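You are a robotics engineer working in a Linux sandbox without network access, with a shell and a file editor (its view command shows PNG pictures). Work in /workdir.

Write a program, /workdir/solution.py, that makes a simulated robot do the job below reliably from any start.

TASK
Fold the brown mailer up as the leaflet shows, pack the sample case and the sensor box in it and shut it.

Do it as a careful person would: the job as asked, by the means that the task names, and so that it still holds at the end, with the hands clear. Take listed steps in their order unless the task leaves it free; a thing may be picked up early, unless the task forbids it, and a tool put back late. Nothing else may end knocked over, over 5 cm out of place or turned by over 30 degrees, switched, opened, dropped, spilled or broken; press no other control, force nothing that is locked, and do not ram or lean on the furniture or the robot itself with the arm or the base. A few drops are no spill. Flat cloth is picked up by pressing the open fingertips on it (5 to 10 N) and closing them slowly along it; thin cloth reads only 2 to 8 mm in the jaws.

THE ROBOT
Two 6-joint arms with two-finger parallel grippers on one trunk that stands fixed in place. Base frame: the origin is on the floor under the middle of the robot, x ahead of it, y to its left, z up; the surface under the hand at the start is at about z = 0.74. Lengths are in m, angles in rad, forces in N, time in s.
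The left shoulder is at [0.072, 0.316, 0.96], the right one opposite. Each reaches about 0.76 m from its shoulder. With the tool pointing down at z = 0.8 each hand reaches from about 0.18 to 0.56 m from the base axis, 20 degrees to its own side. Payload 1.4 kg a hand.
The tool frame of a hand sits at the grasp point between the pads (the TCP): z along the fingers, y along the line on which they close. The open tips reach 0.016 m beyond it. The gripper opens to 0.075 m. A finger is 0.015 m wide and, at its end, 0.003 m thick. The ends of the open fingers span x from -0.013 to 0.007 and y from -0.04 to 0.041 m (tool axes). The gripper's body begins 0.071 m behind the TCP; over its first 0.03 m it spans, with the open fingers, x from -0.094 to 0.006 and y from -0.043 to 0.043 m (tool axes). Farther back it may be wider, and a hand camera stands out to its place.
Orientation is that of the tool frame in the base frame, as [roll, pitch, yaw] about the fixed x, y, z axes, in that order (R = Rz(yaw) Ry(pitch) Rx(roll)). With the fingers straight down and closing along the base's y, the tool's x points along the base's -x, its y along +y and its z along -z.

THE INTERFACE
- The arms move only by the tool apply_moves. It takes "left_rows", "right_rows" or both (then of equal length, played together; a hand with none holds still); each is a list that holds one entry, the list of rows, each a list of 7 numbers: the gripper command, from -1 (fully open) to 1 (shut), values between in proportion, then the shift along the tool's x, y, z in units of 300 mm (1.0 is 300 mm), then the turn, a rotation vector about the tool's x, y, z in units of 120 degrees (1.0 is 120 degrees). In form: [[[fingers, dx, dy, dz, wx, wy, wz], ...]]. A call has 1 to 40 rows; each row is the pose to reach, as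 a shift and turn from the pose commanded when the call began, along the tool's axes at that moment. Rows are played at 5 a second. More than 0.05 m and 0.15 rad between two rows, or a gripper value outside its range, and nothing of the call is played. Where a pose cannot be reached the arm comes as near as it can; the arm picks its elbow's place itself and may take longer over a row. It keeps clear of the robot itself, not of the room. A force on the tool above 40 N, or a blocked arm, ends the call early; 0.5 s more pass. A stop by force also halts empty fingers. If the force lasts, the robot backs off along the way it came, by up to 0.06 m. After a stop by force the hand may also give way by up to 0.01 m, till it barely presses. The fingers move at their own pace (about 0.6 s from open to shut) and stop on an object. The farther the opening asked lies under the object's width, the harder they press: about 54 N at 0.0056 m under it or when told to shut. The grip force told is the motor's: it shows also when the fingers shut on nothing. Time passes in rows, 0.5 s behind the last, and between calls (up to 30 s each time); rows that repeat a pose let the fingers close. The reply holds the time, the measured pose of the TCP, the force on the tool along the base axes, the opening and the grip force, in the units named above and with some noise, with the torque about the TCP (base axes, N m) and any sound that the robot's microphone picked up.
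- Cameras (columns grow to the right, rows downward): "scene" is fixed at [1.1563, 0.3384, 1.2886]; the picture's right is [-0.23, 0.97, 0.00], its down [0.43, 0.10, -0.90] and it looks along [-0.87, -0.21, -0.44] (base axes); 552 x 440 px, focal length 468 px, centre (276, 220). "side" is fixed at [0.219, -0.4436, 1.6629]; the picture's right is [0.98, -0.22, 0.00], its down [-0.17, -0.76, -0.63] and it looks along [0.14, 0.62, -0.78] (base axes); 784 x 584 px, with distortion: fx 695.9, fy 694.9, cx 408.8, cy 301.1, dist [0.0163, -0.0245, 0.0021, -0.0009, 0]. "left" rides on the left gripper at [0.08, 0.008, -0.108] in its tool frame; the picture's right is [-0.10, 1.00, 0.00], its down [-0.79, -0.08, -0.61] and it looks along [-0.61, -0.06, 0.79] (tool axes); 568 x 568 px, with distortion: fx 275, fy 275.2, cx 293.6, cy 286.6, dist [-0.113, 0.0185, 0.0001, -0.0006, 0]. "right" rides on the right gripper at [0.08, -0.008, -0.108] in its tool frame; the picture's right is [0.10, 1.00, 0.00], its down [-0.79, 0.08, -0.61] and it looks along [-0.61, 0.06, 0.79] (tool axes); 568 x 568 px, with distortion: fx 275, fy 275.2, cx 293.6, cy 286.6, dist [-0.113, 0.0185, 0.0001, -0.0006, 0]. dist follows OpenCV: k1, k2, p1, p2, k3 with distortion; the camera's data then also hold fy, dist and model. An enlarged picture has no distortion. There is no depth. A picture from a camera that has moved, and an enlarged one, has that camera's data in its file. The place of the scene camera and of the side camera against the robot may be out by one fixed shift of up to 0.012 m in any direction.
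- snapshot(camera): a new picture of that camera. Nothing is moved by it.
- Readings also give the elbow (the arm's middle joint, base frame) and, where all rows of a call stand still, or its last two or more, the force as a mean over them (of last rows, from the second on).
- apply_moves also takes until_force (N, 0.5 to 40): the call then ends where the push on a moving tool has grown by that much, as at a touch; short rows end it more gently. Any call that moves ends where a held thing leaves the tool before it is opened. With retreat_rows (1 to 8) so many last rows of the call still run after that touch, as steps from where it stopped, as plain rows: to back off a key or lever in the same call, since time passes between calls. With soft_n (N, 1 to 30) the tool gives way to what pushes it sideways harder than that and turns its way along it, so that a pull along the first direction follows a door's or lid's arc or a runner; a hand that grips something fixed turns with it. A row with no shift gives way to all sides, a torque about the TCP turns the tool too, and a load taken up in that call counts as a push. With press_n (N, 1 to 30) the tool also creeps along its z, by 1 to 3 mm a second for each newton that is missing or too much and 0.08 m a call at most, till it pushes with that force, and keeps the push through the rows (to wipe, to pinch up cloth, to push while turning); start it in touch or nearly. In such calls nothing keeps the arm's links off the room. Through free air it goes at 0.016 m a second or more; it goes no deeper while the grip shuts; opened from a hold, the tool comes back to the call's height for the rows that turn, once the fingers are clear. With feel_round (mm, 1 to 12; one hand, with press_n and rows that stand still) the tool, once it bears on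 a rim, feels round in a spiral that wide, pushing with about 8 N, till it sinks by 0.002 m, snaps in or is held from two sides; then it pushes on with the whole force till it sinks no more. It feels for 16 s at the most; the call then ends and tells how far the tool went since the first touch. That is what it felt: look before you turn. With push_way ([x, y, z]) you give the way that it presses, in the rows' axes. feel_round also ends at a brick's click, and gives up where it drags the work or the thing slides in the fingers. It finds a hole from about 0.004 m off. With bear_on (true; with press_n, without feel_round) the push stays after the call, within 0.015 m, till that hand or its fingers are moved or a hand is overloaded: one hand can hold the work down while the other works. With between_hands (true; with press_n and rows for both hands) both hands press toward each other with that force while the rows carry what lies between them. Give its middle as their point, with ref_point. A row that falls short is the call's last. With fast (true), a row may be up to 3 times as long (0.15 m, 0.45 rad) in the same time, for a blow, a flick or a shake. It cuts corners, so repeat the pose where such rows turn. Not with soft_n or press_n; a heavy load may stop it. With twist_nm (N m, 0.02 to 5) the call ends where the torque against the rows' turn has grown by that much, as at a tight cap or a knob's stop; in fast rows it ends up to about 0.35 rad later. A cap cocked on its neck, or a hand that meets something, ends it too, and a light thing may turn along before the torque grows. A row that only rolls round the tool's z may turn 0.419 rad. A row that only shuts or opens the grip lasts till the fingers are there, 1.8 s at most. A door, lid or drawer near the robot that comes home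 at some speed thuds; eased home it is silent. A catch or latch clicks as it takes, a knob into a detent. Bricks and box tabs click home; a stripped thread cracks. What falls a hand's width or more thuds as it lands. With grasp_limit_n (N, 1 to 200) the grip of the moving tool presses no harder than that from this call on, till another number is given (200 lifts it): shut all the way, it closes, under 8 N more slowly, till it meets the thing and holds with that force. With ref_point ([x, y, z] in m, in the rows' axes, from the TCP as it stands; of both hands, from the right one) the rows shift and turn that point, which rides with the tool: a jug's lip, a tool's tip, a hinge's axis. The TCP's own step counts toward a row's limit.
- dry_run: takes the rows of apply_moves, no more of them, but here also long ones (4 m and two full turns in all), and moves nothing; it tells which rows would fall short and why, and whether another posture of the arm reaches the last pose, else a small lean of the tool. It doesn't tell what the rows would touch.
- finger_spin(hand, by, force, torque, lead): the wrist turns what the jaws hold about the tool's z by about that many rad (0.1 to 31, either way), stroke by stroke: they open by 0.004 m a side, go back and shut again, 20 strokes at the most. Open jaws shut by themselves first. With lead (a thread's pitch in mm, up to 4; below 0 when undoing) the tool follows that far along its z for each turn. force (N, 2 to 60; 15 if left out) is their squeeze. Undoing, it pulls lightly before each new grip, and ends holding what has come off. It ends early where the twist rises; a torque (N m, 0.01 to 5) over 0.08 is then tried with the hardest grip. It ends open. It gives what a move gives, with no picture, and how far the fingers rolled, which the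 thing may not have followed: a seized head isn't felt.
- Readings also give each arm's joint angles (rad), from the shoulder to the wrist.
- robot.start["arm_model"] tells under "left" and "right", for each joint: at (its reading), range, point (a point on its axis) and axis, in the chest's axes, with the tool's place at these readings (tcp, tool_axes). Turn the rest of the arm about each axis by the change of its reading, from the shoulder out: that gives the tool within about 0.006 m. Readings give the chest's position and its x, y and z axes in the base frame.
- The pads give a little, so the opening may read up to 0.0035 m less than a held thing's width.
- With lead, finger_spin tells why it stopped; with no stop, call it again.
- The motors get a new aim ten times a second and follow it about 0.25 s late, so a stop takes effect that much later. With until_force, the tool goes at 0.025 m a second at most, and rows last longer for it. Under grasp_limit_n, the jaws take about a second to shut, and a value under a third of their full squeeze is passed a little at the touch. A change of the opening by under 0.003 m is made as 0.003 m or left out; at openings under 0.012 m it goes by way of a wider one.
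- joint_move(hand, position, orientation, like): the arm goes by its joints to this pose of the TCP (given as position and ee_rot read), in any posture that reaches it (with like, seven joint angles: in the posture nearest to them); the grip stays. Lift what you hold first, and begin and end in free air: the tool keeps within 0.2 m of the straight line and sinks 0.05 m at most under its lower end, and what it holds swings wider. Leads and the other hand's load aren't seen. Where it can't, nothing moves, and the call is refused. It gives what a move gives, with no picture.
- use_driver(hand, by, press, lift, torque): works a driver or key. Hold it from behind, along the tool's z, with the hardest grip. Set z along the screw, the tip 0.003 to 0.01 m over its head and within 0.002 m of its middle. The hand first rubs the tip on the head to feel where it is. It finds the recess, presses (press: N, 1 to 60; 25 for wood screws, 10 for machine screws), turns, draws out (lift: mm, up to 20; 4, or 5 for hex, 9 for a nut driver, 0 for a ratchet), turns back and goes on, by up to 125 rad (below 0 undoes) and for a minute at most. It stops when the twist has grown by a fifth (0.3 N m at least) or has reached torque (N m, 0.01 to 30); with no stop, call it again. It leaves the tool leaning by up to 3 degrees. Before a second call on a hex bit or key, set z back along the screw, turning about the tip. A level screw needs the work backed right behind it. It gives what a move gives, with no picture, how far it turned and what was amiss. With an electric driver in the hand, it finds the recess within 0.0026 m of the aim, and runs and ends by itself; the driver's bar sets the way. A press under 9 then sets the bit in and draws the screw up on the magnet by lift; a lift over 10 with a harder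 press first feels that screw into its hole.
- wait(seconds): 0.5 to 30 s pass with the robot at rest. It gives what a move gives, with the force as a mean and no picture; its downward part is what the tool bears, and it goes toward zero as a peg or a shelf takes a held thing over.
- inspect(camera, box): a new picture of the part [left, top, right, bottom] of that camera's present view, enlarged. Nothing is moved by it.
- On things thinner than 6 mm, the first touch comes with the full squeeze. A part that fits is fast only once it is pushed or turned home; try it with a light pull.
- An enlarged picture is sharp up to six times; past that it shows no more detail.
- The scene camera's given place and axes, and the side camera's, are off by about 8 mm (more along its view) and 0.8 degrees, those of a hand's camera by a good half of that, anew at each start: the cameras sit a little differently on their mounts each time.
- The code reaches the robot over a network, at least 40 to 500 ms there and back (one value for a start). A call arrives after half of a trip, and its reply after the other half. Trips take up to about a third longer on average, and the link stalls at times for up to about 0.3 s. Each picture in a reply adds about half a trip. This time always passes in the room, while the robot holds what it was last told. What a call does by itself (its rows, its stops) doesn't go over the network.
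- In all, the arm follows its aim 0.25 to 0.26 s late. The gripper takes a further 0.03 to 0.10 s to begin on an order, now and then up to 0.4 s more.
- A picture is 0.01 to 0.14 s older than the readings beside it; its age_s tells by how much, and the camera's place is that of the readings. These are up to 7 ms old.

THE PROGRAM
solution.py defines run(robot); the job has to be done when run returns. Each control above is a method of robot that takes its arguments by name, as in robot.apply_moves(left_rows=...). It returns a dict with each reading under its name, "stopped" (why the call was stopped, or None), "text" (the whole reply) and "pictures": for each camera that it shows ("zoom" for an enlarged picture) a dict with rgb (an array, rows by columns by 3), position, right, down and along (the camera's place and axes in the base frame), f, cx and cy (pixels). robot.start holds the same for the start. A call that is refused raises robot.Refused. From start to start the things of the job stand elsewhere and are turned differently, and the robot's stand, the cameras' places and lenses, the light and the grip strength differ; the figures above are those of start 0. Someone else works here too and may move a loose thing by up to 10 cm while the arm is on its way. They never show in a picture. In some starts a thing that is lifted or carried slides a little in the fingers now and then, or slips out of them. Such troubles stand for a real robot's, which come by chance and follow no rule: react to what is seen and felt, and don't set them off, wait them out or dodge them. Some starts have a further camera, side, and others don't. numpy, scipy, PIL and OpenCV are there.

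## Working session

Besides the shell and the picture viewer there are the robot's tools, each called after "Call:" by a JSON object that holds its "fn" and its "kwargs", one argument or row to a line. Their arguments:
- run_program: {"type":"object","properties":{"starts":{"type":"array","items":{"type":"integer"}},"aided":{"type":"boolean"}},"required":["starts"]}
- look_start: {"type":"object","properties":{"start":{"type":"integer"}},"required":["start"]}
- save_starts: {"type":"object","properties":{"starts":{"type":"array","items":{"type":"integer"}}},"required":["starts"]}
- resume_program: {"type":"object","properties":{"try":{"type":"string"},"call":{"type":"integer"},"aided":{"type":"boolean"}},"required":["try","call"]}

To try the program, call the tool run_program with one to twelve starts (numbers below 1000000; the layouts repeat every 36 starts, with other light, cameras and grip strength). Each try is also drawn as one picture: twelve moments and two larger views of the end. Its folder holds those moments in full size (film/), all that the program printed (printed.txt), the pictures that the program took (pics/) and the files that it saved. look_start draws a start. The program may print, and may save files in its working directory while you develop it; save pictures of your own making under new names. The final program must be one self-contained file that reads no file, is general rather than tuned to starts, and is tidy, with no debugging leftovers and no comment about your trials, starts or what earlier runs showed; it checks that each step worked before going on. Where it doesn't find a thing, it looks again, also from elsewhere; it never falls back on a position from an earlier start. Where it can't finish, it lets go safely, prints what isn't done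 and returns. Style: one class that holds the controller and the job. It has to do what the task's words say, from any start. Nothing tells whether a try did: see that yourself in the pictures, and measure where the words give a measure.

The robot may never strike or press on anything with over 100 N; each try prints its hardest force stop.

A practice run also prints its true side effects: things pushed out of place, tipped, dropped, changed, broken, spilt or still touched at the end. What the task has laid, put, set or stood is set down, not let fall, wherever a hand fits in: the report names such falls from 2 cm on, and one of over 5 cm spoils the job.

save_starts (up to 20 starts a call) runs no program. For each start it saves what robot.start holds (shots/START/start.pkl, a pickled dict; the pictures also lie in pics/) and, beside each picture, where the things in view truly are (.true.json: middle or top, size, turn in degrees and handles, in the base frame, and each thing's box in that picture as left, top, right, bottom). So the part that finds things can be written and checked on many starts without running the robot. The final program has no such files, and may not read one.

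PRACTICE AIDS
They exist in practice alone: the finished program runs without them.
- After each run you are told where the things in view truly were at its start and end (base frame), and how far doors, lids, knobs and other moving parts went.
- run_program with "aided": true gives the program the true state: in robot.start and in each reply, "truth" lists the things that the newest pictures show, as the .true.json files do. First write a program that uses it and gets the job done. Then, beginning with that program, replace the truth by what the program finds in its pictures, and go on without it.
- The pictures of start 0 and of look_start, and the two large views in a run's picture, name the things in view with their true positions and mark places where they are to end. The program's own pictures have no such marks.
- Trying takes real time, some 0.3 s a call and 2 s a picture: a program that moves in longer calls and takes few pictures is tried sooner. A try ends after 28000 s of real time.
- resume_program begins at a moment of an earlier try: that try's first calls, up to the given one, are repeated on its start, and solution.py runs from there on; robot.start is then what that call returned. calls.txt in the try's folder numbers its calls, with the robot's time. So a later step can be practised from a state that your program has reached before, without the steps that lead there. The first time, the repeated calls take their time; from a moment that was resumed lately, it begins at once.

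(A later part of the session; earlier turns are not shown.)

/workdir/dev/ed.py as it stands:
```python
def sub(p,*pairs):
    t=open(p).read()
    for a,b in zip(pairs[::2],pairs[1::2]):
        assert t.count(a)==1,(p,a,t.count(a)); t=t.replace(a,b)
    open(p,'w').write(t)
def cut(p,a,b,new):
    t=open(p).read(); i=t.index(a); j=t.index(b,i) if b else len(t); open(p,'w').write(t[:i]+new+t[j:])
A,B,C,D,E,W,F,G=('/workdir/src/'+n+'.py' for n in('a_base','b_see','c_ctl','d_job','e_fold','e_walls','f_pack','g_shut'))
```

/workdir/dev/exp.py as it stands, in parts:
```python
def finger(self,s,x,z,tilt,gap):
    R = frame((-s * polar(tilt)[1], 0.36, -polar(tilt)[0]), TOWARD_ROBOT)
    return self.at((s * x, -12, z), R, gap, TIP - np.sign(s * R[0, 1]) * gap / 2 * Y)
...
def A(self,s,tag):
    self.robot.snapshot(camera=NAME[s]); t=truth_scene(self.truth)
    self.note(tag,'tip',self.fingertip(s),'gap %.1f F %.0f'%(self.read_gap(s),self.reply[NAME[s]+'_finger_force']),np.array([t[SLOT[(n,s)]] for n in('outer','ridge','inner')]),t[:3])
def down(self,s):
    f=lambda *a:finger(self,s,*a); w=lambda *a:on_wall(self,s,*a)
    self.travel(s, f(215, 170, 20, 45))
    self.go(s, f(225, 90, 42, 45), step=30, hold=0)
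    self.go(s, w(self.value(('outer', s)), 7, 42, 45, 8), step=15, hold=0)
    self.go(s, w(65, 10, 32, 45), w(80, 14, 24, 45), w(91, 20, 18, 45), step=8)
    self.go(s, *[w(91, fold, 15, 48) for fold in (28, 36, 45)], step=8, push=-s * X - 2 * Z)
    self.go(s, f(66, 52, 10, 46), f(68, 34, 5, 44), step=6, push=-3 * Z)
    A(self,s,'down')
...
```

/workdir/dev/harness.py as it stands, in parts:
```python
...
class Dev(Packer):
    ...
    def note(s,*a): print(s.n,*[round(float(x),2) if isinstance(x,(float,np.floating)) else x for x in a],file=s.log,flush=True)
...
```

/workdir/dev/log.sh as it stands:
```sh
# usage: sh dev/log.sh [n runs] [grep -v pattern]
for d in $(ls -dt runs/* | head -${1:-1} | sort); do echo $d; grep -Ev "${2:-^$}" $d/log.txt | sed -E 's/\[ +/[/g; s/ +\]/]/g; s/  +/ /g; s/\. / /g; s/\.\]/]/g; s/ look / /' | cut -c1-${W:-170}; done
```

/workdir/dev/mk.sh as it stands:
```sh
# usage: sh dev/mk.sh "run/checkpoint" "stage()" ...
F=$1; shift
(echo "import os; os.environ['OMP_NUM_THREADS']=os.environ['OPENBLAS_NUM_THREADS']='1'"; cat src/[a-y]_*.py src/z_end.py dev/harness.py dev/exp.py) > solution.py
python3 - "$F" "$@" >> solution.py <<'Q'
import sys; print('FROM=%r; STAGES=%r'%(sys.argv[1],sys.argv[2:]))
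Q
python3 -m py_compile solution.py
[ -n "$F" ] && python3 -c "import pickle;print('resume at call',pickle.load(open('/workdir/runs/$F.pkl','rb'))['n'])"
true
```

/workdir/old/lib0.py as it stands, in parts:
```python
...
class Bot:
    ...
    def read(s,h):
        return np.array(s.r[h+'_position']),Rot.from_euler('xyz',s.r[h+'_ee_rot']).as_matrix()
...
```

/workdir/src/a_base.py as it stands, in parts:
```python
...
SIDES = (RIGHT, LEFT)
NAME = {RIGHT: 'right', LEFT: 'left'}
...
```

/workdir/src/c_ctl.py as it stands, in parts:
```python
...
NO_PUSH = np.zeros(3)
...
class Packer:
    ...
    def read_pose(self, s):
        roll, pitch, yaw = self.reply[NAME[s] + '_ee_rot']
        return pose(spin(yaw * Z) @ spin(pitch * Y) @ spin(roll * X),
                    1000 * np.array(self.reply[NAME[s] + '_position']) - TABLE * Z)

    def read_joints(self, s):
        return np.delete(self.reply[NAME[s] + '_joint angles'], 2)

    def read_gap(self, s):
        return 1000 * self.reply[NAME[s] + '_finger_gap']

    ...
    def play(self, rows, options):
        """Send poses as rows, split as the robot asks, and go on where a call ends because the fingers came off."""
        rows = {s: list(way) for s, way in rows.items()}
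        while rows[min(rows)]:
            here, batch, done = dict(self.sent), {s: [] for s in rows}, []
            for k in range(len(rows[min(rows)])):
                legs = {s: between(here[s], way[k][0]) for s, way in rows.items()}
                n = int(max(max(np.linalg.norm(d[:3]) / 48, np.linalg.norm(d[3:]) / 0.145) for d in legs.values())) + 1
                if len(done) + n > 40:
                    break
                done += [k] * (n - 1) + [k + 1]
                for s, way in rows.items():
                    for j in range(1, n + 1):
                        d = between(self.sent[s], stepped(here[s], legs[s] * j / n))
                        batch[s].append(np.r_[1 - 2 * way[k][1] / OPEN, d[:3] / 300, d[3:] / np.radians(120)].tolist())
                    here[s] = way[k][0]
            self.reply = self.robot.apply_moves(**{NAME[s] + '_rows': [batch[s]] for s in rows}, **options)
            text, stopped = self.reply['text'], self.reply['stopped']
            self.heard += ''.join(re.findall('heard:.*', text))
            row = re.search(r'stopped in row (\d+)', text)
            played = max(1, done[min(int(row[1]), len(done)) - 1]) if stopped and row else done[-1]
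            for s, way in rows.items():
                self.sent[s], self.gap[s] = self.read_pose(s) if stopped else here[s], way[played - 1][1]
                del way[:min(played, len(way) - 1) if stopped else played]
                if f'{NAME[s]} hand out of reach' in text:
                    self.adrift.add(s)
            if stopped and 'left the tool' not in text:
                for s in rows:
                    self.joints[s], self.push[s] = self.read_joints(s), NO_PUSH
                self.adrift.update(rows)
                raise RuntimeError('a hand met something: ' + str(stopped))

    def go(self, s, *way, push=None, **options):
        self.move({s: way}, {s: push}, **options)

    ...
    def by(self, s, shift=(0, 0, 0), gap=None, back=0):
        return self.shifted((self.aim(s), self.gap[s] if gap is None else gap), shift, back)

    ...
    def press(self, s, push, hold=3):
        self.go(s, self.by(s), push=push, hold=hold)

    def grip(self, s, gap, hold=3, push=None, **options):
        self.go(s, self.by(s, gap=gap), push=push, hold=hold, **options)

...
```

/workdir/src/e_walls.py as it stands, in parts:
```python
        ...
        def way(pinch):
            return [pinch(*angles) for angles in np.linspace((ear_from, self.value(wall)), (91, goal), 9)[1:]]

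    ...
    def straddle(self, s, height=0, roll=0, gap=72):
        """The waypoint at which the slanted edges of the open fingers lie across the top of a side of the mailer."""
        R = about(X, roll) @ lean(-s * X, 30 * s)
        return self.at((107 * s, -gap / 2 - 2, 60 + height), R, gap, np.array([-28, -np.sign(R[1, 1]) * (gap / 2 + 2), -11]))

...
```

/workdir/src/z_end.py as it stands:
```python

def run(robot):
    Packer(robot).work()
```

```bash
cd /workdir && python3 - <<'Q'
exec(open('dev/ed.py').read())
sub('dev/exp.py',"t[:3])\ndef down","t[:3],'other',np.array(self.reply[NAME[-s]+'_force']),self.read_pose(-s)[:3,3])\ndef down")
Q
sh dev/mk.sh "077_start34/level1" "latch2(1)"; cat runs/078_start34/calls.txt | sed -n 262,268p | cut -c1-200
```

```text
resume at call 262
262 566.3 s snapshot
263 568.8 s apply_moves
264 568.9 s snapshot
265 570.8 s apply_moves
266 571.6 s apply_moves
267 571.7 s snapshot
268 573.5 s apply_moves
```

Call:
{"fn": "resume_program", "kwargs": {
  "try": "077_start34",
  "call": 262
}}

```text
start 34: the program ran to its end; ended at 581 s after 15 calls; force stops 0; side effects: mailer right side is still touched; mailer right inner is still touched; mailer left front ear is still touched; picture: runs/079_start34/film.png
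truly, at the start (base frame, m): brown mailer middle [0.372, 0.141, 0.741], turned -177.0 degrees; sample case middle [0.402, 0.397, 0.749], turned -155.0 degrees; brown mailer inside top [0.372, 0.137, 0.743], turned -177.0 degrees; sensor box middle [0.594, -0.283, 0.75], turned 33.0 degrees; brown mailer front wall middle [0.366, 0.24, 0.741], turned to 0.0 degrees (shut 90.0, open 0.0); brown mailer right front ear middle [0.231, 0.231, 0.741], turned to -0.0 degrees (shut 90.0, open 0.0); brown mailer right outer wall middle [0.231, 0.133, 0.741], turned to -0.0 degrees (shut 90.0, open 0.0); brown mailer right wall top middle [0.195, 0.131, 0.741], turned to -0.0 degrees (shut 90.0, open 0.0); brown mailer left front ear middle [0.501, 0.246, 0.741], turned to -0.0 degrees (shut 90.0, open 0.0); brown mailer back wall middle [0.377, 0.042, 0.741], turned to -0.0 degrees (shut 90.0, open 0.0); brown mailer left outer wall middle [0.513, 0.149, 0.741], turned to 0.0 degrees (shut 90.0, open 0.0); brown mailer right inner wall middle [0.16, 0.129, 0.741], turned to -0.0 degrees (shut 90.0, open 0.0); brown mailer right back ear middle [0.243, 0.036, 0.741], turned to 0.0 degrees (shut 90.0, open 0.0); brown mailer left wall top middle [0.548, 0.151, 0.741], turned to 0.0 degrees (shut 90.0, open 0.0); brown mailer left back ear middle [0.512, 0.051, 0.741], turned to 0.0 degrees (shut 90.0, open 0.0); brown mailer left inner wall middle [0.584, 0.153, 0.741], turned to 0.0 degrees (shut 90.0, open 0.0)
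truly, at the end (base frame, m): brown mailer middle [0.366, -0.001, 0.742], turned -91.0 degrees; sample case middle [0.402, 0.397, 0.749], turned -155.0 degrees; brown mailer inside top [0.37, -0.001, 0.744], turned -91.0 degrees; sensor box middle [0.455, -0.374, 0.75], turned 31.0 degrees; brown mailer right outer wall middle [0.365, -0.109, 0.774], turned to 90.1 degrees (shut 90.0, open 0.0); brown mailer right inner wall middle [0.365, -0.103, 0.777], turned to 113.6 degrees (shut 90.0, open 0.0); brown mailer right front ear middle [0.325, -0.106, 0.776], turned to 89.7 degrees (shut 90.0, open 0.0); brown mailer right wall top middle [0.365, -0.106, 0.808], turned to 66.3 degrees (shut 90.0, open 0.0); brown mailer left front ear middle [0.326, 0.11, 0.777], turned to 78.1 degrees (shut 90.0, open 0.0); brown mailer left back ear middle [0.408, 0.11, 0.777], turned to 78.1 degrees (shut 90.0, open 0.0); brown mailer left outer wall middle [0.367, 0.133, 0.763], turned to 38.7 degrees (shut 90.0, open 0.0); brown mailer left wall top middle [0.367, 0.161, 0.786], turned to 0.6 degrees (shut 90.0, open 0.0); brown mailer front wall middle [0.296, 0.0, 0.774], turned to 83.4 degrees (shut 90.0, open 0.0); brown mailer back wall middle [0.436, -0.002, 0.775], turned to 83.4 degrees (shut 90.0, open 0.0); brown mailer left lid wing middle [0.449, 0.119, 0.873], turned to 0.3 degrees (shut 90.0, open 0.0); brown mailer left inner wall middle [0.367, 0.188, 0.809], turned to 0.8 degrees (shut 90.0, open 0.0)
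truly, parts that move: brown mailer front wall turns from 90 (shut) to 0 (open) degrees: 0 at the start, 0 to 91.2 on the way, 83.4 at the end; brown mailer right front ear turns from 90 (shut) to 0 (open) degrees: -0 at the start, -0 to 90 on the way, 89.7 at the end; brown mailer right outer wall turns from 90 (shut) to 0 (open) degrees: -0 at the start, -0 to 90.4 on the way, 90.1 at the end; brown mailer right wall top turns from 90 (shut) to 0 (open) degrees: -0 at the start, -0 to 97.9 on the way, 66.3 at the end; brown mailer left front ear turns from 90 (shut) to 0 (open) degrees: -0 at the start, -0 to 87.6 on the way, 78.1 at the end; brown mailer back wall turns from 90 (shut) to 0 (open) degrees: -0 at the start, -0 to 91.2 on the way, 83.4 at the end; brown mailer left outer wall turns from 90 (shut) to 0 (open) degrees: 0 at the start, 0 to 39.2 on the way, 38.7 at the end; brown mailer right inner wall turns from 90 (shut) to 0 (open) degrees: -0 at the start, -0 to 113.6 on the way, 113.6 at the end
```

```bash
cd /workdir && sh dev/log.sh 1
```

```text
runs/079_start34
262 == latch2(1)
264 deep tip [96.8 -13.7 14.7] gap 38.6 F 1 [nan nan nan] [nan nan nan] other [-5.6 -2.3 27.9] [361.7 74.4 57.2]
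265 > stopped in row 4 (right hand): the held thing left the tool; the commanded pose is now the measured one
267 near tip [101.8 -12.3 15.6] gap 25.6 F 0 [nan nan nan] [nan nan nan] other [1.1 -0.7 2.9] [366.7 69.7 65]
269 close tip [99.8 -10.6 17.8] gap 21.8 F 0 [nan nan nan] [nan nan nan] other [0.4 0.2 2.5] [366.5 69.7 65.1]
271 closer tip [99.9 -10.3 18.3] gap 17.6 F 3 [nan nan nan] [nan nan nan] other [0.6 -0.1 3.8] [366.5 69.7 65.2]
272 > stopped in row 3 (right hand): the held thing left the tool; the commanded pose is now the measured one
273 > stopped in row 1 (right hand): the held thing left the tool; the commanded pose is now the measured one
275 10 tip [98.2 -11 17.4] gap 12.8 F 1 [nan nan nan] [nan nan nan] other [-0.3 0.5 0.1] [366.4 69.4 64.9]
277 roll tip [99.4 -11 18.4] gap 8.4 F 57 [nan nan nan] [nan nan nan] other [0.1 -1.3 1.4] [366.8 68.4 66]
277 CHECKPOINT latch21 t 580.6 real 27 cpu 0
```

```bash
cd /workdir && python3 - <<'Q'
exec(open('dev/ed.py').read())
cut(C,"            for s, way in rows.items():\n                self.sent[s], self.gap[s] = self.read_pose(s) if stopped","    def go(self, s",'''            for s, way in rows.items():
                self.sent[s], self.gap[s] = here[s], way[played - 1][1]
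                del way[:min(played, len(way) - 1) if stopped else played]
                if f'{NAME[s]} hand out of reach' in text:
                    self.adrift.add(s)
            options = {}
            if stopped:
                rows = {s: rows.get(s) or [(self.sent[s], self.gap[s])] * len(rows[-s]) for s in SIDES}
                self.sent = {s: self.read_pose(s) for s in SIDES}
                if 'left the tool' not in text:
                    self.joints, self.push = {s: self.read_joints(s) for s in SIDES}, dict.fromkeys(SIDES, NO_PUSH)
                    self.adrift.update(SIDES)
                    raise RuntimeError('a hand met something: ' + str(stopped))

''')
sub(C,'''"""Send poses as rows, split as the robot asks, and go on where a call ends because the fingers came off."""''','''"""Send poses as rows, split as the robot asks.

        A call ends where the fingers come off something, which makes both hands go slack; they then go on.
        """''')
Q
cat >> dev/exp.py <<'Q'
def latch3(self,s,z=16):
    f=lambda *a:finger(self,s,*a)
    self.go(s, f(85,36,0,25), f(85,z,0,25), step=4, push=-4*Z); A(self,s,'deep')
    self.go(s, *[f(110-g,z,0,g) for g in (22,19,16,13,10)], step=3, push=NO_PUSH,hold=3); A(self,s,'10')
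    self.go(s, f(105,z,0,0),hold=6,grasp_limit_n=8); A(self,s,'shut')
    self.press(s,-10*Z,hold=4); A(self,s,'push10')
    self.press(s,-20*Z,hold=4); A(self,s,'push20')
Dev.latch3=latch3
Q
sh dev/mk.sh "077_start34/level1" "latch3(1)"
```

```text
resume at call 262
```

Call:
{"fn": "resume_program", "kwargs": {
  "try": "077_start34",
  "call": 262,
  "aided": true
}}

```text
start 34: the program ran to its end; ended at 577 s after 10 calls; force stops 0; side effects: mailer right side is still touched; mailer right inner is still touched; mailer left front ear is still touched; mailer left back ear is still touched; picture: runs/080_start34/film.png
truly, at the start (base frame, m): brown mailer middle [0.372, 0.141, 0.741], turned -177.0 degrees; sample case middle [0.402, 0.397, 0.749], turned -155.0 degrees; brown mailer inside top [0.372, 0.137, 0.743], turned -177.0 degrees; sensor box middle [0.594, -0.283, 0.75], turned 33.0 degrees; brown mailer front wall middle [0.366, 0.24, 0.741], turned to 0.0 degrees (shut 90.0, open 0.0); brown mailer right front ear middle [0.231, 0.231, 0.741], turned to -0.0 degrees (shut 90.0, open 0.0); brown mailer right outer wall middle [0.231, 0.133, 0.741], turned to -0.0 degrees (shut 90.0, open 0.0); brown mailer right wall top middle [0.195, 0.131, 0.741], turned to -0.0 degrees (shut 90.0, open 0.0); brown mailer left front ear middle [0.501, 0.246, 0.741], turned to -0.0 degrees (shut 90.0, open 0.0); brown mailer back wall middle [0.377, 0.042, 0.741], turned to -0.0 degrees (shut 90.0, open 0.0); brown mailer left outer wall middle [0.513, 0.149, 0.741], turned to 0.0 degrees (shut 90.0, open 0.0); brown mailer right inner wall middle [0.16, 0.129, 0.741], turned to -0.0 degrees (shut 90.0, open 0.0); brown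 mailer right back ear middle [0.243, 0.036, 0.741], turned to 0.0 degrees (shut 90.0, open 0.0); brown mailer left wall top middle [0.548, 0.151, 0.741], turned to 0.0 degrees (shut 90.0, open 0.0); brown mailer left back ear middle [0.512, 0.051, 0.741], turned to 0.0 degrees (shut 90.0, open 0.0); brown mailer left inner wall middle [0.584, 0.153, 0.741], turned to 0.0 degrees (shut 90.0, open 0.0)
truly, at the end (base frame, m): brown mailer middle [0.366, -0.006, 0.741], turned -91.0 degrees; sample case middle [0.402, 0.397, 0.749], turned -155.0 degrees; brown mailer inside top [0.37, -0.006, 0.743], turned -91.0 degrees; sensor box middle [0.455, -0.374, 0.75], turned 31.0 degrees; brown mailer right front ear middle [0.328, -0.11, 0.772], turned to 89.6 degrees (shut 90.0, open 0.0); brown mailer right outer wall middle [0.364, -0.114, 0.774], turned to 89.9 degrees (shut 90.0, open 0.0); brown mailer right inner wall middle [0.364, -0.107, 0.777], turned to 109.2 degrees (shut 90.0, open 0.0); brown mailer right wall top middle [0.364, -0.111, 0.808], turned to 69.4 degrees (shut 90.0, open 0.0); brown mailer left front ear middle [0.332, 0.101, 0.772], turned to 87.5 degrees (shut 90.0, open 0.0); brown mailer left back ear middle [0.404, 0.095, 0.772], turned to 96.0 degrees (shut 90.0, open 0.0); brown mailer left outer wall middle [0.369, 0.128, 0.762], turned to 39.1 degrees (shut 90.0, open 0.0); brown mailer left wall top middle [0.37, 0.156, 0.785], turned to 0.7 degrees (shut 90.0, open 0.0); brown mailer front wall middle [0.3, -0.005, 0.774], turned to 91.0 degrees (shut 90.0, open 0.0); brown mailer back wall middle [0.432, -0.007, 0.774], turned to 91.2 degrees (shut 90.0, open 0.0); brown mailer left lid wing middle [0.434, 0.114, 0.873], turned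 to 0.3 degrees (shut 90.0, open 0.0); brown mailer left inner wall middle [0.37, 0.182, 0.808], turned to 0.8 degrees (shut 90.0, open 0.0)
truly, parts that move: brown mailer front wall turns from 90 (shut) to 0 (open) degrees: 0 at the start, 0 to 91.2 on the way, 91 at the end; brown mailer right front ear turns from 90 (shut) to 0 (open) degrees: -0 at the start, -0 to 89.6 on the way, 89.6 at the end; brown mailer right outer wall turns from 90 (shut) to 0 (open) degrees: -0 at the start, -0 to 89.9 on the way, 89.9 at the end; brown mailer right wall top turns from 90 (shut) to 0 (open) degrees: -0 at the start, -0 to 97.8 on the way, 69.4 at the end; brown mailer left front ear turns from 90 (shut) to 0 (open) degrees: -0 at the start, -0 to 87.6 on the way, 87.5 at the end; brown mailer back wall turns from 90 (shut) to 0 (open) degrees: -0 at the start, -0 to 91.2 on the way, 91.2 at the end; brown mailer left outer wall turns from 90 (shut) to 0 (open) degrees: 0 at the start, 0 to 39.1 on the way, 39.1 at the end; brown mailer right inner wall turns from 90 (shut) to 0 (open) degrees: -0 at the start, -0 to 109.2 on the way, 109.2 at the end
```

```bash
cd /workdir && sh dev/log.sh 1
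```

```text
runs/080_start34
262 == latch3(1)
264 deep tip [97 -12.6 20.8] gap 25.2 F 7 [89.2 97.8 63.5] [366 -6 -91] other [-5.1 -2.3 27.7] [361.8 74.4 57.1]
266 10 tip [105 -11.8 21.3] gap 10.4 F 7 [89.9 69.4 108.6] [366 -6 -91] other [-4.3 -2.7 27.4] [362 74.5 57.2]
268 shut tip [105.2 -12.1 21.1] gap 10.4 F 6 [89.9 69.4 108.7] [366 -6 -91] other [-5 -3.5 26.3] [362 74.5 57.2]
270 push10 tip [102.5 -11.7 21.1] gap 10.4 F 6 [89.9 69.5 108.8] [366 -6 -91] other [-5.1 -2.7 27.3] [362.1 74.5 57.2]
270 TIGHT ['right'] {'body': 7}
272 push20 tip [103.4 -15.8 9.1] gap 10.6 F 8 [89.9 69.4 109.1] [366 -6 -91] other [-6.4 -3.2 27.4] [362.1 74.4 57.2]
272 CHECKPOINT latch31 t 577.2 real 23 cpu 0
```

```bash
cd /workdir && cat >> dev/exp.py <<'Q'
def latch4(self,s,z=16):
    f=lambda *a:finger(self,s,*a)
    self.go(s, f(85,36,0,25), f(85,z,0,25), step=4, push=-4*Z)
    self.go(s, *[f(110-g,z,0,g) for g in (22,19,16,13,10)], step=3, push=NO_PUSH,hold=3); A(self,s,'10')
    for F in (14,22,40):
        self.go(s, f(105,z,0,0),hold=6,grasp_limit_n=F); A(self,s,F)
    self.grip(s,0,hold=6,grasp_limit_n=8); A(self,s,'light')
    self.press(s,-10*Z,hold=4); A(self,s,'push10')
    self.press(s,-18*Z,hold=4); A(self,s,'push18')
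Dev.latch4=latch4
Q
sh dev/mk.sh "077_start34/level1" "latch4(1)"
```

```text
resume at call 262
```

Call:
{"fn": "resume_program", "kwargs": {
  "try": "077_start34",
  "call": 262,
  "aided": true
}}

```text
start 34: the program ran to its end; ended at 587 s after 17 calls; force stops 0; side effects: mailer right side is still touched; mailer right inner is still touched; mailer left front ear is still touched; mailer left back ear is still touched; picture: runs/081_start34/film.png
truly, at the start (base frame, m): brown mailer middle [0.372, 0.141, 0.741], turned -177.0 degrees; sample case middle [0.402, 0.397, 0.749], turned -155.0 degrees; brown mailer inside top [0.372, 0.137, 0.743], turned -177.0 degrees; sensor box middle [0.594, -0.283, 0.75], turned 33.0 degrees; brown mailer front wall middle [0.366, 0.24, 0.741], turned to 0.0 degrees (shut 90.0, open 0.0); brown mailer right front ear middle [0.231, 0.231, 0.741], turned to -0.0 degrees (shut 90.0, open 0.0); brown mailer right outer wall middle [0.231, 0.133, 0.741], turned to -0.0 degrees (shut 90.0, open 0.0); brown mailer right wall top middle [0.195, 0.131, 0.741], turned to -0.0 degrees (shut 90.0, open 0.0); brown mailer left front ear middle [0.501, 0.246, 0.741], turned to -0.0 degrees (shut 90.0, open 0.0); brown mailer back wall middle [0.377, 0.042, 0.741], turned to -0.0 degrees (shut 90.0, open 0.0); brown mailer left outer wall middle [0.513, 0.149, 0.741], turned to 0.0 degrees (shut 90.0, open 0.0); brown mailer right inner wall middle [0.16, 0.129, 0.741], turned to -0.0 degrees (shut 90.0, open 0.0); brown mailer right back ear middle [0.243, 0.036, 0.741], turned to 0.0 degrees (shut 90.0, open 0.0); brown mailer left wall top middle [0.548, 0.151, 0.741], turned to 0.0 degrees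 (shut 90.0, open 0.0); brown mailer left back ear middle [0.512, 0.051, 0.741], turned to 0.0 degrees (shut 90.0, open 0.0); brown mailer left inner wall middle [0.584, 0.153, 0.741], turned to 0.0 degrees (shut 90.0, open 0.0)
truly, at the end (base frame, m): brown mailer middle [0.366, -0.006, 0.741], turned -91.0 degrees; sample case middle [0.402, 0.397, 0.749], turned -155.0 degrees; brown mailer inside top [0.37, -0.006, 0.743], turned -91.0 degrees; sensor box middle [0.455, -0.374, 0.75], turned 31.0 degrees; brown mailer right outer wall middle [0.364, -0.114, 0.774], turned to 89.8 degrees (shut 90.0, open 0.0); brown mailer right inner wall middle [0.364, -0.108, 0.776], turned to 105.9 degrees (shut 90.0, open 0.0); brown mailer right front ear middle [0.325, -0.11, 0.775], turned to 89.6 degrees (shut 90.0, open 0.0); brown mailer right wall top middle [0.364, -0.111, 0.807], turned to 74.3 degrees (shut 90.0, open 0.0); brown mailer left front ear middle [0.329, 0.106, 0.775], turned to 79.1 degrees (shut 90.0, open 0.0); brown mailer left back ear middle [0.41, 0.105, 0.776], turned to 77.4 degrees (shut 90.0, open 0.0); brown mailer left outer wall middle [0.369, 0.129, 0.761], turned to 36.2 degrees (shut 90.0, open 0.0); brown mailer left wall top middle [0.37, 0.158, 0.782], turned to 0.7 degrees (shut 90.0, open 0.0); brown mailer front wall middle [0.297, -0.004, 0.774], turned to 84.5 degrees (shut 90.0, open 0.0); brown mailer back wall middle [0.437, -0.007, 0.774], turned to 83.7 degrees (shut 90.0, open 0.0); brown mailer left lid wing middle [0.45, 0.114, 0.872], turned to 0.3 degrees (shut 90.0, open 0.0); brown mailer left inner wall middle [0.37, 0.186, 0.804], turned to 0.8 degrees (shut 90.0, open 0.0)
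truly, parts that move: brown mailer front wall turns from 90 (shut) to 0 (open) degrees: 0 at the start, 0 to 91.2 on the way, 84.5 at the end; brown mailer right front ear turns from 90 (shut) to 0 (open) degrees: -0 at the start, -0 to 89.6 on the way, 89.6 at the end; brown mailer right outer wall turns from 90 (shut) to 0 (open) degrees: -0 at the start, -0 to 89.9 on the way, 89.8 at the end; brown mailer right wall top turns from 90 (shut) to 0 (open) degrees: -0 at the start, -0 to 97.8 on the way, 74.3 at the end; brown mailer left front ear turns from 90 (shut) to 0 (open) degrees: -0 at the start, -0 to 87.6 on the way, 79.1 at the end; brown mailer back wall turns from 90 (shut) to 0 (open) degrees: -0 at the start, -0 to 91.2 on the way, 83.7 at the end; brown mailer left outer wall turns from 90 (shut) to 0 (open) degrees: 0 at the start, 0 to 39.2 on the way, 36.2 at the end; brown mailer right inner wall turns from 90 (shut) to 0 (open) degrees: -0 at the start, -0 to 110.1 on the way, 105.9 at the end
```

```bash
cd /workdir && W=90 sh dev/log.sh 1
```

```text
runs/081_start34
262 == latch4(1)
264 > stopped in row 7 (right hand): the held thing left the tool; the commanded pose is n
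265 > stopped in row 1 (right hand): the held thing left the tool; the commanded pose is n
267 10 tip [105.1 -11.8 20.9] gap 10.4 F 3 [89.9 69.3 109.5] [366 -6 -91] other [-3.1 -2.5
269 14 tip [105.5 -12 20.5] gap 8.8 F 26 [89.9 69.9 110.1] [366 -6 -91] other [-3.7 -5.5 2
271 22 tip [105.5 -12 20.5] gap 8.8 F 25 [89.9 69.9 110.1] [366 -6 -91] other [-2.9 -3.7 2
273 40 tip [106.1 -11.3 20.6] gap 8.6 F 35 [89.9 69.9 110.1] [366 -6 -91] other [-2 -3.7 2
275 light tip [105.2 -11.9 20.5] gap 9.0 F 9 [89.9 69.9 110.1] [366 -6 -91] other [-2.7 -3
277 push10 tip [103.5 -12.2 20.4] gap 9.2 F 9 [89.9 71.1 109] [366 -6 -91] other [-2.3 -3.
277 TIGHT ['right'] {'body': 10}
279 push18 tip [103.8 -13.4 16.4] gap 9.4 F 10 [89.8 73.4 106.8] [366 -6 -91] other [-2.6 
279 CHECKPOINT latch41 t 586.4 real 41 cpu 0
```

```bash
cd /workdir && cat >> dev/exp.py <<'Q'
def latch5(self,s,z=18):
    f=lambda *a:finger(self,s,*a)
    self.go(s, f(85,36,0,25), f(85,z,0,25), *[f(110-g,z,0,g) for g in (21.5,18,14.5)], step=4, push=-4*Z)
    self.go(s, f(105,z,0,0),hold=5,push=NO_PUSH,grasp_limit_n=30); A(self,s,'30')
    self.grip(s,0,hold=6,grasp_limit_n=8); A(self,s,'8')
    self.grip(s,0,hold=6,grasp_limit_n=4); A(self,s,'4')
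    self.press(s,-8*Z,hold=4); A(self,s,'push8')
    self.press(s,-14*Z,hold=4); A(self,s,'push14')
Dev.latch5=latch5
Q
sh dev/mk.sh "077_start34/level1" "latch5(1)"
```

```text
resume at call 262
```

Call:
{"fn": "resume_program", "kwargs": {
  "try": "077_start34",
  "call": 262,
  "aided": true
}}

```text
start 34: the program ran to its end; ended at 580 s after 11 calls; force stops 0; side effects: mailer right side is still touched; mailer right inner is still touched; mailer left front ear is still touched; mailer left back ear is still touched; picture: runs/082_start34/film.png
truly, at the start (base frame, m): brown mailer middle [0.372, 0.141, 0.741], turned -177.0 degrees; sample case middle [0.402, 0.397, 0.749], turned -155.0 degrees; brown mailer inside top [0.372, 0.137, 0.743], turned -177.0 degrees; sensor box middle [0.594, -0.283, 0.75], turned 33.0 degrees; brown mailer front wall middle [0.366, 0.24, 0.741], turned to 0.0 degrees (shut 90.0, open 0.0); brown mailer right front ear middle [0.231, 0.231, 0.741], turned to -0.0 degrees (shut 90.0, open 0.0); brown mailer right outer wall middle [0.231, 0.133, 0.741], turned to -0.0 degrees (shut 90.0, open 0.0); brown mailer right wall top middle [0.195, 0.131, 0.741], turned to -0.0 degrees (shut 90.0, open 0.0); brown mailer left front ear middle [0.501, 0.246, 0.741], turned to -0.0 degrees (shut 90.0, open 0.0); brown mailer back wall middle [0.377, 0.042, 0.741], turned to -0.0 degrees (shut 90.0, open 0.0); brown mailer left outer wall middle [0.513, 0.149, 0.741], turned to 0.0 degrees (shut 90.0, open 0.0); brown mailer right inner wall middle [0.16, 0.129, 0.741], turned to -0.0 degrees (shut 90.0, open 0.0); brown mailer right back ear middle [0.243, 0.036, 0.741], turned to 0.0 degrees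 (shut 90.0, open 0.0); brown mailer left wall top middle [0.548, 0.151, 0.741], turned to 0.0 degrees (shut 90.0, open 0.0); brown mailer left back ear middle [0.512, 0.051, 0.741], turned to 0.0 degrees (shut 90.0, open 0.0); brown mailer left inner wall middle [0.584, 0.153, 0.741], turned to 0.0 degrees (shut 90.0, open 0.0)
truly, at the end (base frame, m): brown mailer middle [0.366, -0.006, 0.741], turned -91.0 degrees; sample case middle [0.402, 0.397, 0.749], turned -155.0 degrees; brown mailer inside top [0.37, -0.006, 0.743], turned -91.0 degrees; sensor box middle [0.455, -0.374, 0.75], turned 31.0 degrees; brown mailer right inner wall middle [0.364, -0.104, 0.777], turned to 102.0 degrees (shut 90.0, open 0.0); brown mailer right outer wall middle [0.364, -0.114, 0.774], turned to 89.7 degrees (shut 90.0, open 0.0); brown mailer right front ear middle [0.328, -0.11, 0.772], turned to 89.6 degrees (shut 90.0, open 0.0); brown mailer right wall top middle [0.364, -0.111, 0.808], turned to 71.5 degrees (shut 90.0, open 0.0); brown mailer left front ear middle [0.333, 0.101, 0.772], turned to 87.7 degrees (shut 90.0, open 0.0); brown mailer left back ear middle [0.404, 0.095, 0.772], turned to 96.0 degrees (shut 90.0, open 0.0); brown mailer left outer wall middle [0.369, 0.128, 0.762], turned to 39.1 degrees (shut 90.0, open 0.0); brown mailer left wall top middle [0.37, 0.155, 0.785], turned to 0.7 degrees (shut 90.0, open 0.0); brown mailer front wall middle [0.3, -0.005, 0.774], turned to 91.2 degrees (shut 90.0, open 0.0); brown mailer back wall middle [0.432, -0.007, 0.774], turned to 91.2 degrees (shut 90.0, open 0.0); brown mailer left lid wing middle [0.434, 0.114, 0.873], turned to 0.3 degrees (shut 90.0, open 0.0); brown mailer left inner wall middle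 [0.37, 0.182, 0.808], turned to 0.8 degrees (shut 90.0, open 0.0)
truly, parts that move: brown mailer front wall turns from 90 (shut) to 0 (open) degrees: 0 at the start, 0 to 91.2 on the way, 91.2 at the end; brown mailer right front ear turns from 90 (shut) to 0 (open) degrees: -0 at the start, -0 to 89.7 on the way, 89.6 at the end; brown mailer right outer wall turns from 90 (shut) to 0 (open) degrees: -0 at the start, -0 to 90.1 on the way, 89.7 at the end; brown mailer right wall top turns from 90 (shut) to 0 (open) degrees: -0 at the start, -0 to 92 on the way, 71.5 at the end; brown mailer left front ear turns from 90 (shut) to 0 (open) degrees: -0 at the start, -0 to 87.7 on the way, 87.7 at the end; brown mailer back wall turns from 90 (shut) to 0 (open) degrees: -0 at the start, -0 to 91.2 on the way, 91.2 at the end; brown mailer left outer wall turns from 90 (shut) to 0 (open) degrees: 0 at the start, 0 to 39.1 on the way, 39.1 at the end; brown mailer right inner wall turns from 90 (shut) to 0 (open) degrees: -0 at the start, -0 to 102 on the way, 102 at the end
```

```bash
cd /workdir && W=110 sh dev/log.sh 1
```

```text
runs/082_start34
262 == latch5(1)
265 30 tip [102.4 -12.7 23.9] gap 14.4 F 26 [90 72.2 100.5] [366 -6 -91] other [-4.5 -2.8 27.2] [361.9 74.4 57
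267 8 tip [102.5 -12.7 23.6] gap 14.2 F 6 [89.9 71.5 101.8] [366 -6 -91] other [-4.9 -3.3 26.7] [361.9 74.4 57
269 4 tip [103.2 -12.3 23.6] gap 14.0 F 6 [89.9 71.5 101.9] [366 -6 -91] other [-6.3 -3.1 26.6] [361.9 74.4 57
271 push8 tip [102 -11.6 23.7] gap 14.0 F 6 [89.8 71.5 102] [366 -6 -91] other [-5.5 -3.5 27.9] [361.9 74.4 57
273 push14 tip [102.1 -13.7 20.6] gap 14.4 F 8 [89.7 71.5 102] [366 -6 -91] other [-4 -4.2 27.1] [361.9 74.4 5
273 CHECKPOINT latch51 t 580.0 real 28 cpu 0
```

```bash
cd /workdir && cat >> dev/exp.py <<'Q'
def latch6(self,s,z=17):
    f=lambda *a:finger(self,s,*a)
    self.go(s, f(86,44,0,36), f(84,z,0,39), step=5, push=-3*Z); A(self,s,'deep')
    self.go(s, f(89,z,0,31), f(93,z,0,23), f(105,z,0,0),step=30,hold=4,push=NO_PUSH); A(self,s,'shut')
    for k in range(3):
        if self.read_gap(s)<9.8: break
        self.grip(s,self.read_gap(s)+5,hold=2); self.grip(s,0,hold=4); A(self,s,'again')
    self.grip(s,0,hold=6,grasp_limit_n=4); A(self,s,'4')
    self.press(s,-8*Z,hold=4); A(self,s,'push8')
    self.press(s,-14*Z,hold=4); A(self,s,'push14')
Dev.latch6=latch6
Q
sh dev/mk.sh "077_start34/level1" "latch6(1)"
```

```text
resume at call 262
```

Call:
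{"fn": "resume_program", "kwargs": {
  "try": "077_start34",
  "call": 262,
  "aided": true
}}

```text
start 34: the program ran to its end; ended at 577 s after 10 calls; force stops 0; side effects: mailer right side is still touched; mailer right inner is still touched; mailer left front ear is still touched; mailer left back ear is still touched; picture: runs/083_start34/film.png
truly, at the start (base frame, m): brown mailer middle [0.372, 0.141, 0.741], turned -177.0 degrees; sample case middle [0.402, 0.397, 0.749], turned -155.0 degrees; brown mailer inside top [0.372, 0.137, 0.743], turned -177.0 degrees; sensor box middle [0.594, -0.283, 0.75], turned 33.0 degrees; brown mailer front wall middle [0.366, 0.24, 0.741], turned to 0.0 degrees (shut 90.0, open 0.0); brown mailer right front ear middle [0.231, 0.231, 0.741], turned to -0.0 degrees (shut 90.0, open 0.0); brown mailer right outer wall middle [0.231, 0.133, 0.741], turned to -0.0 degrees (shut 90.0, open 0.0); brown mailer right wall top middle [0.195, 0.131, 0.741], turned to -0.0 degrees (shut 90.0, open 0.0); brown mailer left front ear middle [0.501, 0.246, 0.741], turned to -0.0 degrees (shut 90.0, open 0.0); brown mailer back wall middle [0.377, 0.042, 0.741], turned to -0.0 degrees (shut 90.0, open 0.0); brown mailer left outer wall middle [0.513, 0.149, 0.741], turned to 0.0 degrees (shut 90.0, open 0.0); brown mailer right inner wall middle [0.16, 0.129, 0.741], turned to -0.0 degrees (shut 90.0, open 0.0); brown mailer right back ear middle [0.243, 0.036, 0.741], turned to 0.0 degrees (shut 90.0, open 0.0); brown mailer left wall top middle [0.548, 0.151, 0.741], turned to 0.0 degrees (shut 90.0, open 0.0); brown mailer left back ear middle [0.512, 0.051, 0.741], turned to 0.0 degrees (shut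 90.0, open 0.0); brown mailer left inner wall middle [0.584, 0.153, 0.741], turned to 0.0 degrees (shut 90.0, open 0.0)
truly, at the end (base frame, m): brown mailer middle [0.366, -0.006, 0.741], turned -91.0 degrees; sample case middle [0.402, 0.397, 0.749], turned -155.0 degrees; brown mailer inside top [0.37, -0.006, 0.743], turned -91.0 degrees; sensor box middle [0.455, -0.374, 0.75], turned 31.0 degrees; brown mailer right front ear middle [0.328, -0.11, 0.772], turned to 89.6 degrees (shut 90.0, open 0.0); brown mailer right outer wall middle [0.364, -0.114, 0.774], turned to 90.0 degrees (shut 90.0, open 0.0); brown mailer right inner wall middle [0.364, -0.108, 0.777], turned to 110.1 degrees (shut 90.0, open 0.0); brown mailer right wall top middle [0.364, -0.111, 0.808], turned to 70.0 degrees (shut 90.0, open 0.0); brown mailer left front ear middle [0.333, 0.101, 0.772], turned to 87.4 degrees (shut 90.0, open 0.0); brown mailer left back ear middle [0.405, 0.095, 0.772], turned to 96.0 degrees (shut 90.0, open 0.0); brown mailer left outer wall middle [0.369, 0.128, 0.762], turned to 39.2 degrees (shut 90.0, open 0.0); brown mailer left wall top middle [0.37, 0.156, 0.785], turned to 0.7 degrees (shut 90.0, open 0.0); brown mailer front wall middle [0.3, -0.004, 0.774], turned to 91.0 degrees (shut 90.0, open 0.0); brown mailer back wall middle [0.432, -0.007, 0.774], turned to 91.2 degrees (shut 90.0, open 0.0); brown mailer left lid wing middle [0.434, 0.114, 0.873], turned to 0.3 degrees (shut 90.0, open 0.0); brown mailer left inner wall middle [0.37, 0.182, 0.808], turned to 0.8 degrees (shut 90.0, open 0.0)
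truly, parts that move: brown mailer front wall turns from 90 (shut) to 0 (open) degrees: 0 at the start, 0 to 91.2 on the way, 91 at the end; brown mailer right front ear turns from 90 (shut) to 0 (open) degrees: -0 at the start, -0 to 89.6 on the way, 89.6 at the end; brown mailer right outer wall turns from 90 (shut) to 0 (open) degrees: -0 at the start, -0 to 90 on the way, 90 at the end; brown mailer right wall top turns from 90 (shut) to 0 (open) degrees: -0 at the start, -0 to 97.9 on the way, 70 at the end; brown mailer left front ear turns from 90 (shut) to 0 (open) degrees: -0 at the start, -0 to 87.6 on the way, 87.4 at the end; brown mailer back wall turns from 90 (shut) to 0 (open) degrees: -0 at the start, -0 to 91.2 on the way, 91.2 at the end; brown mailer left outer wall turns from 90 (shut) to 0 (open) degrees: 0 at the start, 0 to 39.2 on the way, 39.2 at the end; brown mailer right inner wall turns from 90 (shut) to 0 (open) degrees: -0 at the start, -0 to 110.1 on the way, 110.1 at the end
```

```bash
cd /workdir && W=110 sh dev/log.sh 1
```

```text
runs/083_start34
262 == latch6(1)
264 deep tip [98.3 -15.5 13.1] gap 39.2 F 1 [89.1 97.9 61.8] [366 -6 -91] other [-5.7 -2.3 27.8] [361.7 74.3 5
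266 shut tip [105.4 -15.6 12.7] gap 8.4 F 43 [90 70 110.1] [366 -6 -91] other [-4.7 -2.5 27.8] [362.1 74.5 57.
268 4 tip [105.5 -15.6 12.7] gap 8.4 F 42 [90 70 110.1] [366 -6 -91] other [-5.1 -3.4 26.4] [362.1 74.5 57.2]
270 push8 tip [103.1 -14.9 13.2] gap 8.4 F 43 [90 70 110.1] [366 -6 -91] other [-4.6 -3.2 26.2] [362.2 74.5 57
272 push14 tip [104.1 -16.3 12.3] gap 8.4 F 43 [90 70 110.1] [366 -6 -91] other [-5.7 -4.7 27] [362.2 74.5 57.
272 CHECKPOINT latch61 t 576.9 real 21 cpu 0
```

```bash
cd /workdir && cat >> dev/exp.py <<'Q'
def latch7(self,s,z=19):
    f=lambda *a:finger(self,s,*a)
    self.go(s, f(86,44,0,36), f(84,z,0,39), step=5, push=-3*Z)
    self.go(s, f(89,z,0,31), f(93,z,0,23), f(105,z,0,0),step=30,hold=5,push=NO_PUSH); A(self,s,'shut')
    self.grip(s,13,hold=4); A(self,s,'13')
    self.grip(s,0,hold=8,grasp_limit_n=5); A(self,s,'5')
    self.press(s,-8*Z,hold=4); A(self,s,'push8')
    self.press(s,-14*Z,hold=4); A(self,s,'push14')
    self.press(s,NO_PUSH); self.grip(s,0,hold=5,grasp_limit_n=20); A(self,s,'20')
    self.grip(s,0,hold=8,grasp_limit_n=5); A(self,s,'5')
    self.press(s,-14*Z,hold=4); A(self,s,'push14')
Dev.latch7=latch7
Q
sh dev/mk.sh "077_start34/level1" "latch7(1)"
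```

```text
resume at call 262
```

Call:
{"fn": "resume_program", "kwargs": {
  "try": "077_start34",
  "call": 262,
  "aided": true
}}

```text
start 34: the program ran to its end; ended at 588 s after 18 calls; force stops 0; side effects: mailer right side is still touched; mailer right inner is still touched; mailer left front ear is still touched; mailer left back ear is still touched; picture: runs/084_start34/film.png
truly, at the start (base frame, m): brown mailer middle [0.372, 0.141, 0.741], turned -177.0 degrees; sample case middle [0.402, 0.397, 0.749], turned -155.0 degrees; brown mailer inside top [0.372, 0.137, 0.743], turned -177.0 degrees; sensor box middle [0.594, -0.283, 0.75], turned 33.0 degrees; brown mailer front wall middle [0.366, 0.24, 0.741], turned to 0.0 degrees (shut 90.0, open 0.0); brown mailer right front ear middle [0.231, 0.231, 0.741], turned to -0.0 degrees (shut 90.0, open 0.0); brown mailer right outer wall middle [0.231, 0.133, 0.741], turned to -0.0 degrees (shut 90.0, open 0.0); brown mailer right wall top middle [0.195, 0.131, 0.741], turned to -0.0 degrees (shut 90.0, open 0.0); brown mailer left front ear middle [0.501, 0.246, 0.741], turned to -0.0 degrees (shut 90.0, open 0.0); brown mailer back wall middle [0.377, 0.042, 0.741], turned to -0.0 degrees (shut 90.0, open 0.0); brown mailer left outer wall middle [0.513, 0.149, 0.741], turned to 0.0 degrees (shut 90.0, open 0.0); brown mailer right inner wall middle [0.16, 0.129, 0.741], turned to -0.0 degrees (shut 90.0, open 0.0); brown mailer right back ear middle [0.243, 0.036, 0.741], turned to 0.0 degrees (shut 90.0, open 0.0); brown mailer left wall top middle [0.548, 0.151, 0.741], turned to 0.0 degrees (shut 90.0, open 0.0); brown mailer left back ear middle [0.512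, 0.051, 0.741], turned to 0.0 degrees (shut 90.0, open 0.0); brown mailer left inner wall middle [0.584, 0.153, 0.741], turned to 0.0 degrees (shut 90.0, open 0.0)
truly, at the end (base frame, m): brown mailer middle [0.366, -0.006, 0.741], turned -91.0 degrees; sample case middle [0.402, 0.397, 0.749], turned -155.0 degrees; brown mailer inside top [0.37, -0.006, 0.743], turned -91.0 degrees; sensor box middle [0.455, -0.374, 0.75], turned 31.0 degrees; brown mailer right front ear middle [0.328, -0.11, 0.772], turned to 89.6 degrees (shut 90.0, open 0.0); brown mailer right outer wall middle [0.364, -0.114, 0.774], turned to 90.0 degrees (shut 90.0, open 0.0); brown mailer right inner wall middle [0.364, -0.108, 0.777], turned to 110.2 degrees (shut 90.0, open 0.0); brown mailer right wall top middle [0.364, -0.111, 0.808], turned to 69.9 degrees (shut 90.0, open 0.0); brown mailer left front ear middle [0.333, 0.101, 0.772], turned to 87.4 degrees (shut 90.0, open 0.0); brown mailer left back ear middle [0.405, 0.095, 0.772], turned to 95.9 degrees (shut 90.0, open 0.0); brown mailer left outer wall middle [0.369, 0.128, 0.762], turned to 39.1 degrees (shut 90.0, open 0.0); brown mailer left wall top middle [0.37, 0.156, 0.785], turned to 0.7 degrees (shut 90.0, open 0.0); brown mailer front wall middle [0.301, -0.004, 0.774], turned to 91.0 degrees (shut 90.0, open 0.0); brown mailer back wall middle [0.432, -0.007, 0.774], turned to 91.2 degrees (shut 90.0, open 0.0); brown mailer left lid wing middle [0.434, 0.114, 0.873], turned to 0.3 degrees (shut 90.0, open 0.0); brown mailer left inner wall middle [0.37, 0.182, 0.808], turned to 0.8 degrees (shut 90.0, open 0.0)
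truly, parts that move: brown mailer front wall turns from 90 (shut) to 0 (open) degrees: 0 at the start, 0 to 91.2 on the way, 91 at the end; brown mailer right front ear turns from 90 (shut) to 0 (open) degrees: -0 at the start, -0 to 89.6 on the way, 89.6 at the end; brown mailer right outer wall turns from 90 (shut) to 0 (open) degrees: -0 at the start, -0 to 90 on the way, 90 at the end; brown mailer right wall top turns from 90 (shut) to 0 (open) degrees: -0 at the start, -0 to 97.8 on the way, 69.9 at the end; brown mailer left front ear turns from 90 (shut) to 0 (open) degrees: -0 at the start, -0 to 87.6 on the way, 87.4 at the end; brown mailer back wall turns from 90 (shut) to 0 (open) degrees: -0 at the start, -0 to 91.2 on the way, 91.2 at the end; brown mailer left outer wall turns from 90 (shut) to 0 (open) degrees: 0 at the start, 0 to 39.1 on the way, 39.1 at the end; brown mailer right inner wall turns from 90 (shut) to 0 (open) degrees: -0 at the start, -0 to 110.5 on the way, 110.2 at the end
```

```bash
cd /workdir && W=100 sh dev/log.sh 1
```

```text
runs/084_start34
262 == latch7(1)
265 shut tip [105.1 -15 15.4] gap 8.4 F 41 [90 69.6 110.5] [366 -6 -91] other [-4.5 -2.8 27.5] [362 
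267 13 tip [105.2 -14.8 15.4] gap 12.6 F 0 [89.9 69.4 109.1] [366 -6 -91] other [-4.2 -3.7 27.4] [36
269 5 tip [104.6 -14.9 15.4] gap 10.2 F 6 [89.9 69.3 109.4] [366 -6 -91] other [-3.8 -2.3 26.4] [362
271 push8 tip [103 -14.5 15.6] gap 10.2 F 6 [89.9 69.3 109.5] [366 -6 -91] other [-5.2 -3 26.5] [362
273 push14 tip [103 -15.9 13.5] gap 10.4 F 6 [89.9 69.3 109.6] [366 -6 -91] other [-5.1 -2.8 26.2] [
276 20 tip [105.3 -15.4 12.9] gap 8.6 F 27 [90 69.9 110.2] [366 -6 -91] other [-5.1 -2.5 27] [362.2 
278 5 tip [105.3 -15.3 12.9] gap 8.6 F 27 [90 69.9 110.2] [366 -6 -91] other [-5.2 -3.4 27.6] [362.2
280 push14 tip [104.2 -16.6 12.5] gap 8.6 F 27 [90 69.9 110.2] [366 -6 -91] other [-4.7 -2.7 27.3] [
280 CHECKPOINT latch71 t 587.7 real 42 cpu 1
```

```bash
cd /workdir && cat >> dev/exp.py <<'Q'
def latch8(self,s,z=19):
    f=lambda *a:finger(self,s,*a)
    self.go(s, f(86,44,0,36), f(84,z,0,39), step=5, push=-3*Z)
    self.go(s, f(89,z,0,31), f(93,z,0,23), f(105,z,0,0),step=30,hold=5,push=NO_PUSH); A(self,s,'shut')
    self.grip(s,30,hold=3); A(self,s,'30')
    self.go(s,f(90,90,0,30),self.straddle(s,30,gap=64)); A(self,s,'up')
    self.go(s, self.straddle(s, 9, gap=64), step=5, hold=2); A(self,s,'at')
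    for F in (8,14,20,26,32):
        self.press(s,-F*Z,hold=4); A(self,s,F); self.note(self.reply[NAME[s]+'_force'])
    self.press(s,NO_PUSH); self.go(s,self.by(s,(0,0,30))); A(self,s,'off')
Dev.latch8=latch8
Q
sh dev/mk.sh "077_start34/level1" "latch8(1)"
```

```text
resume at call 262
```

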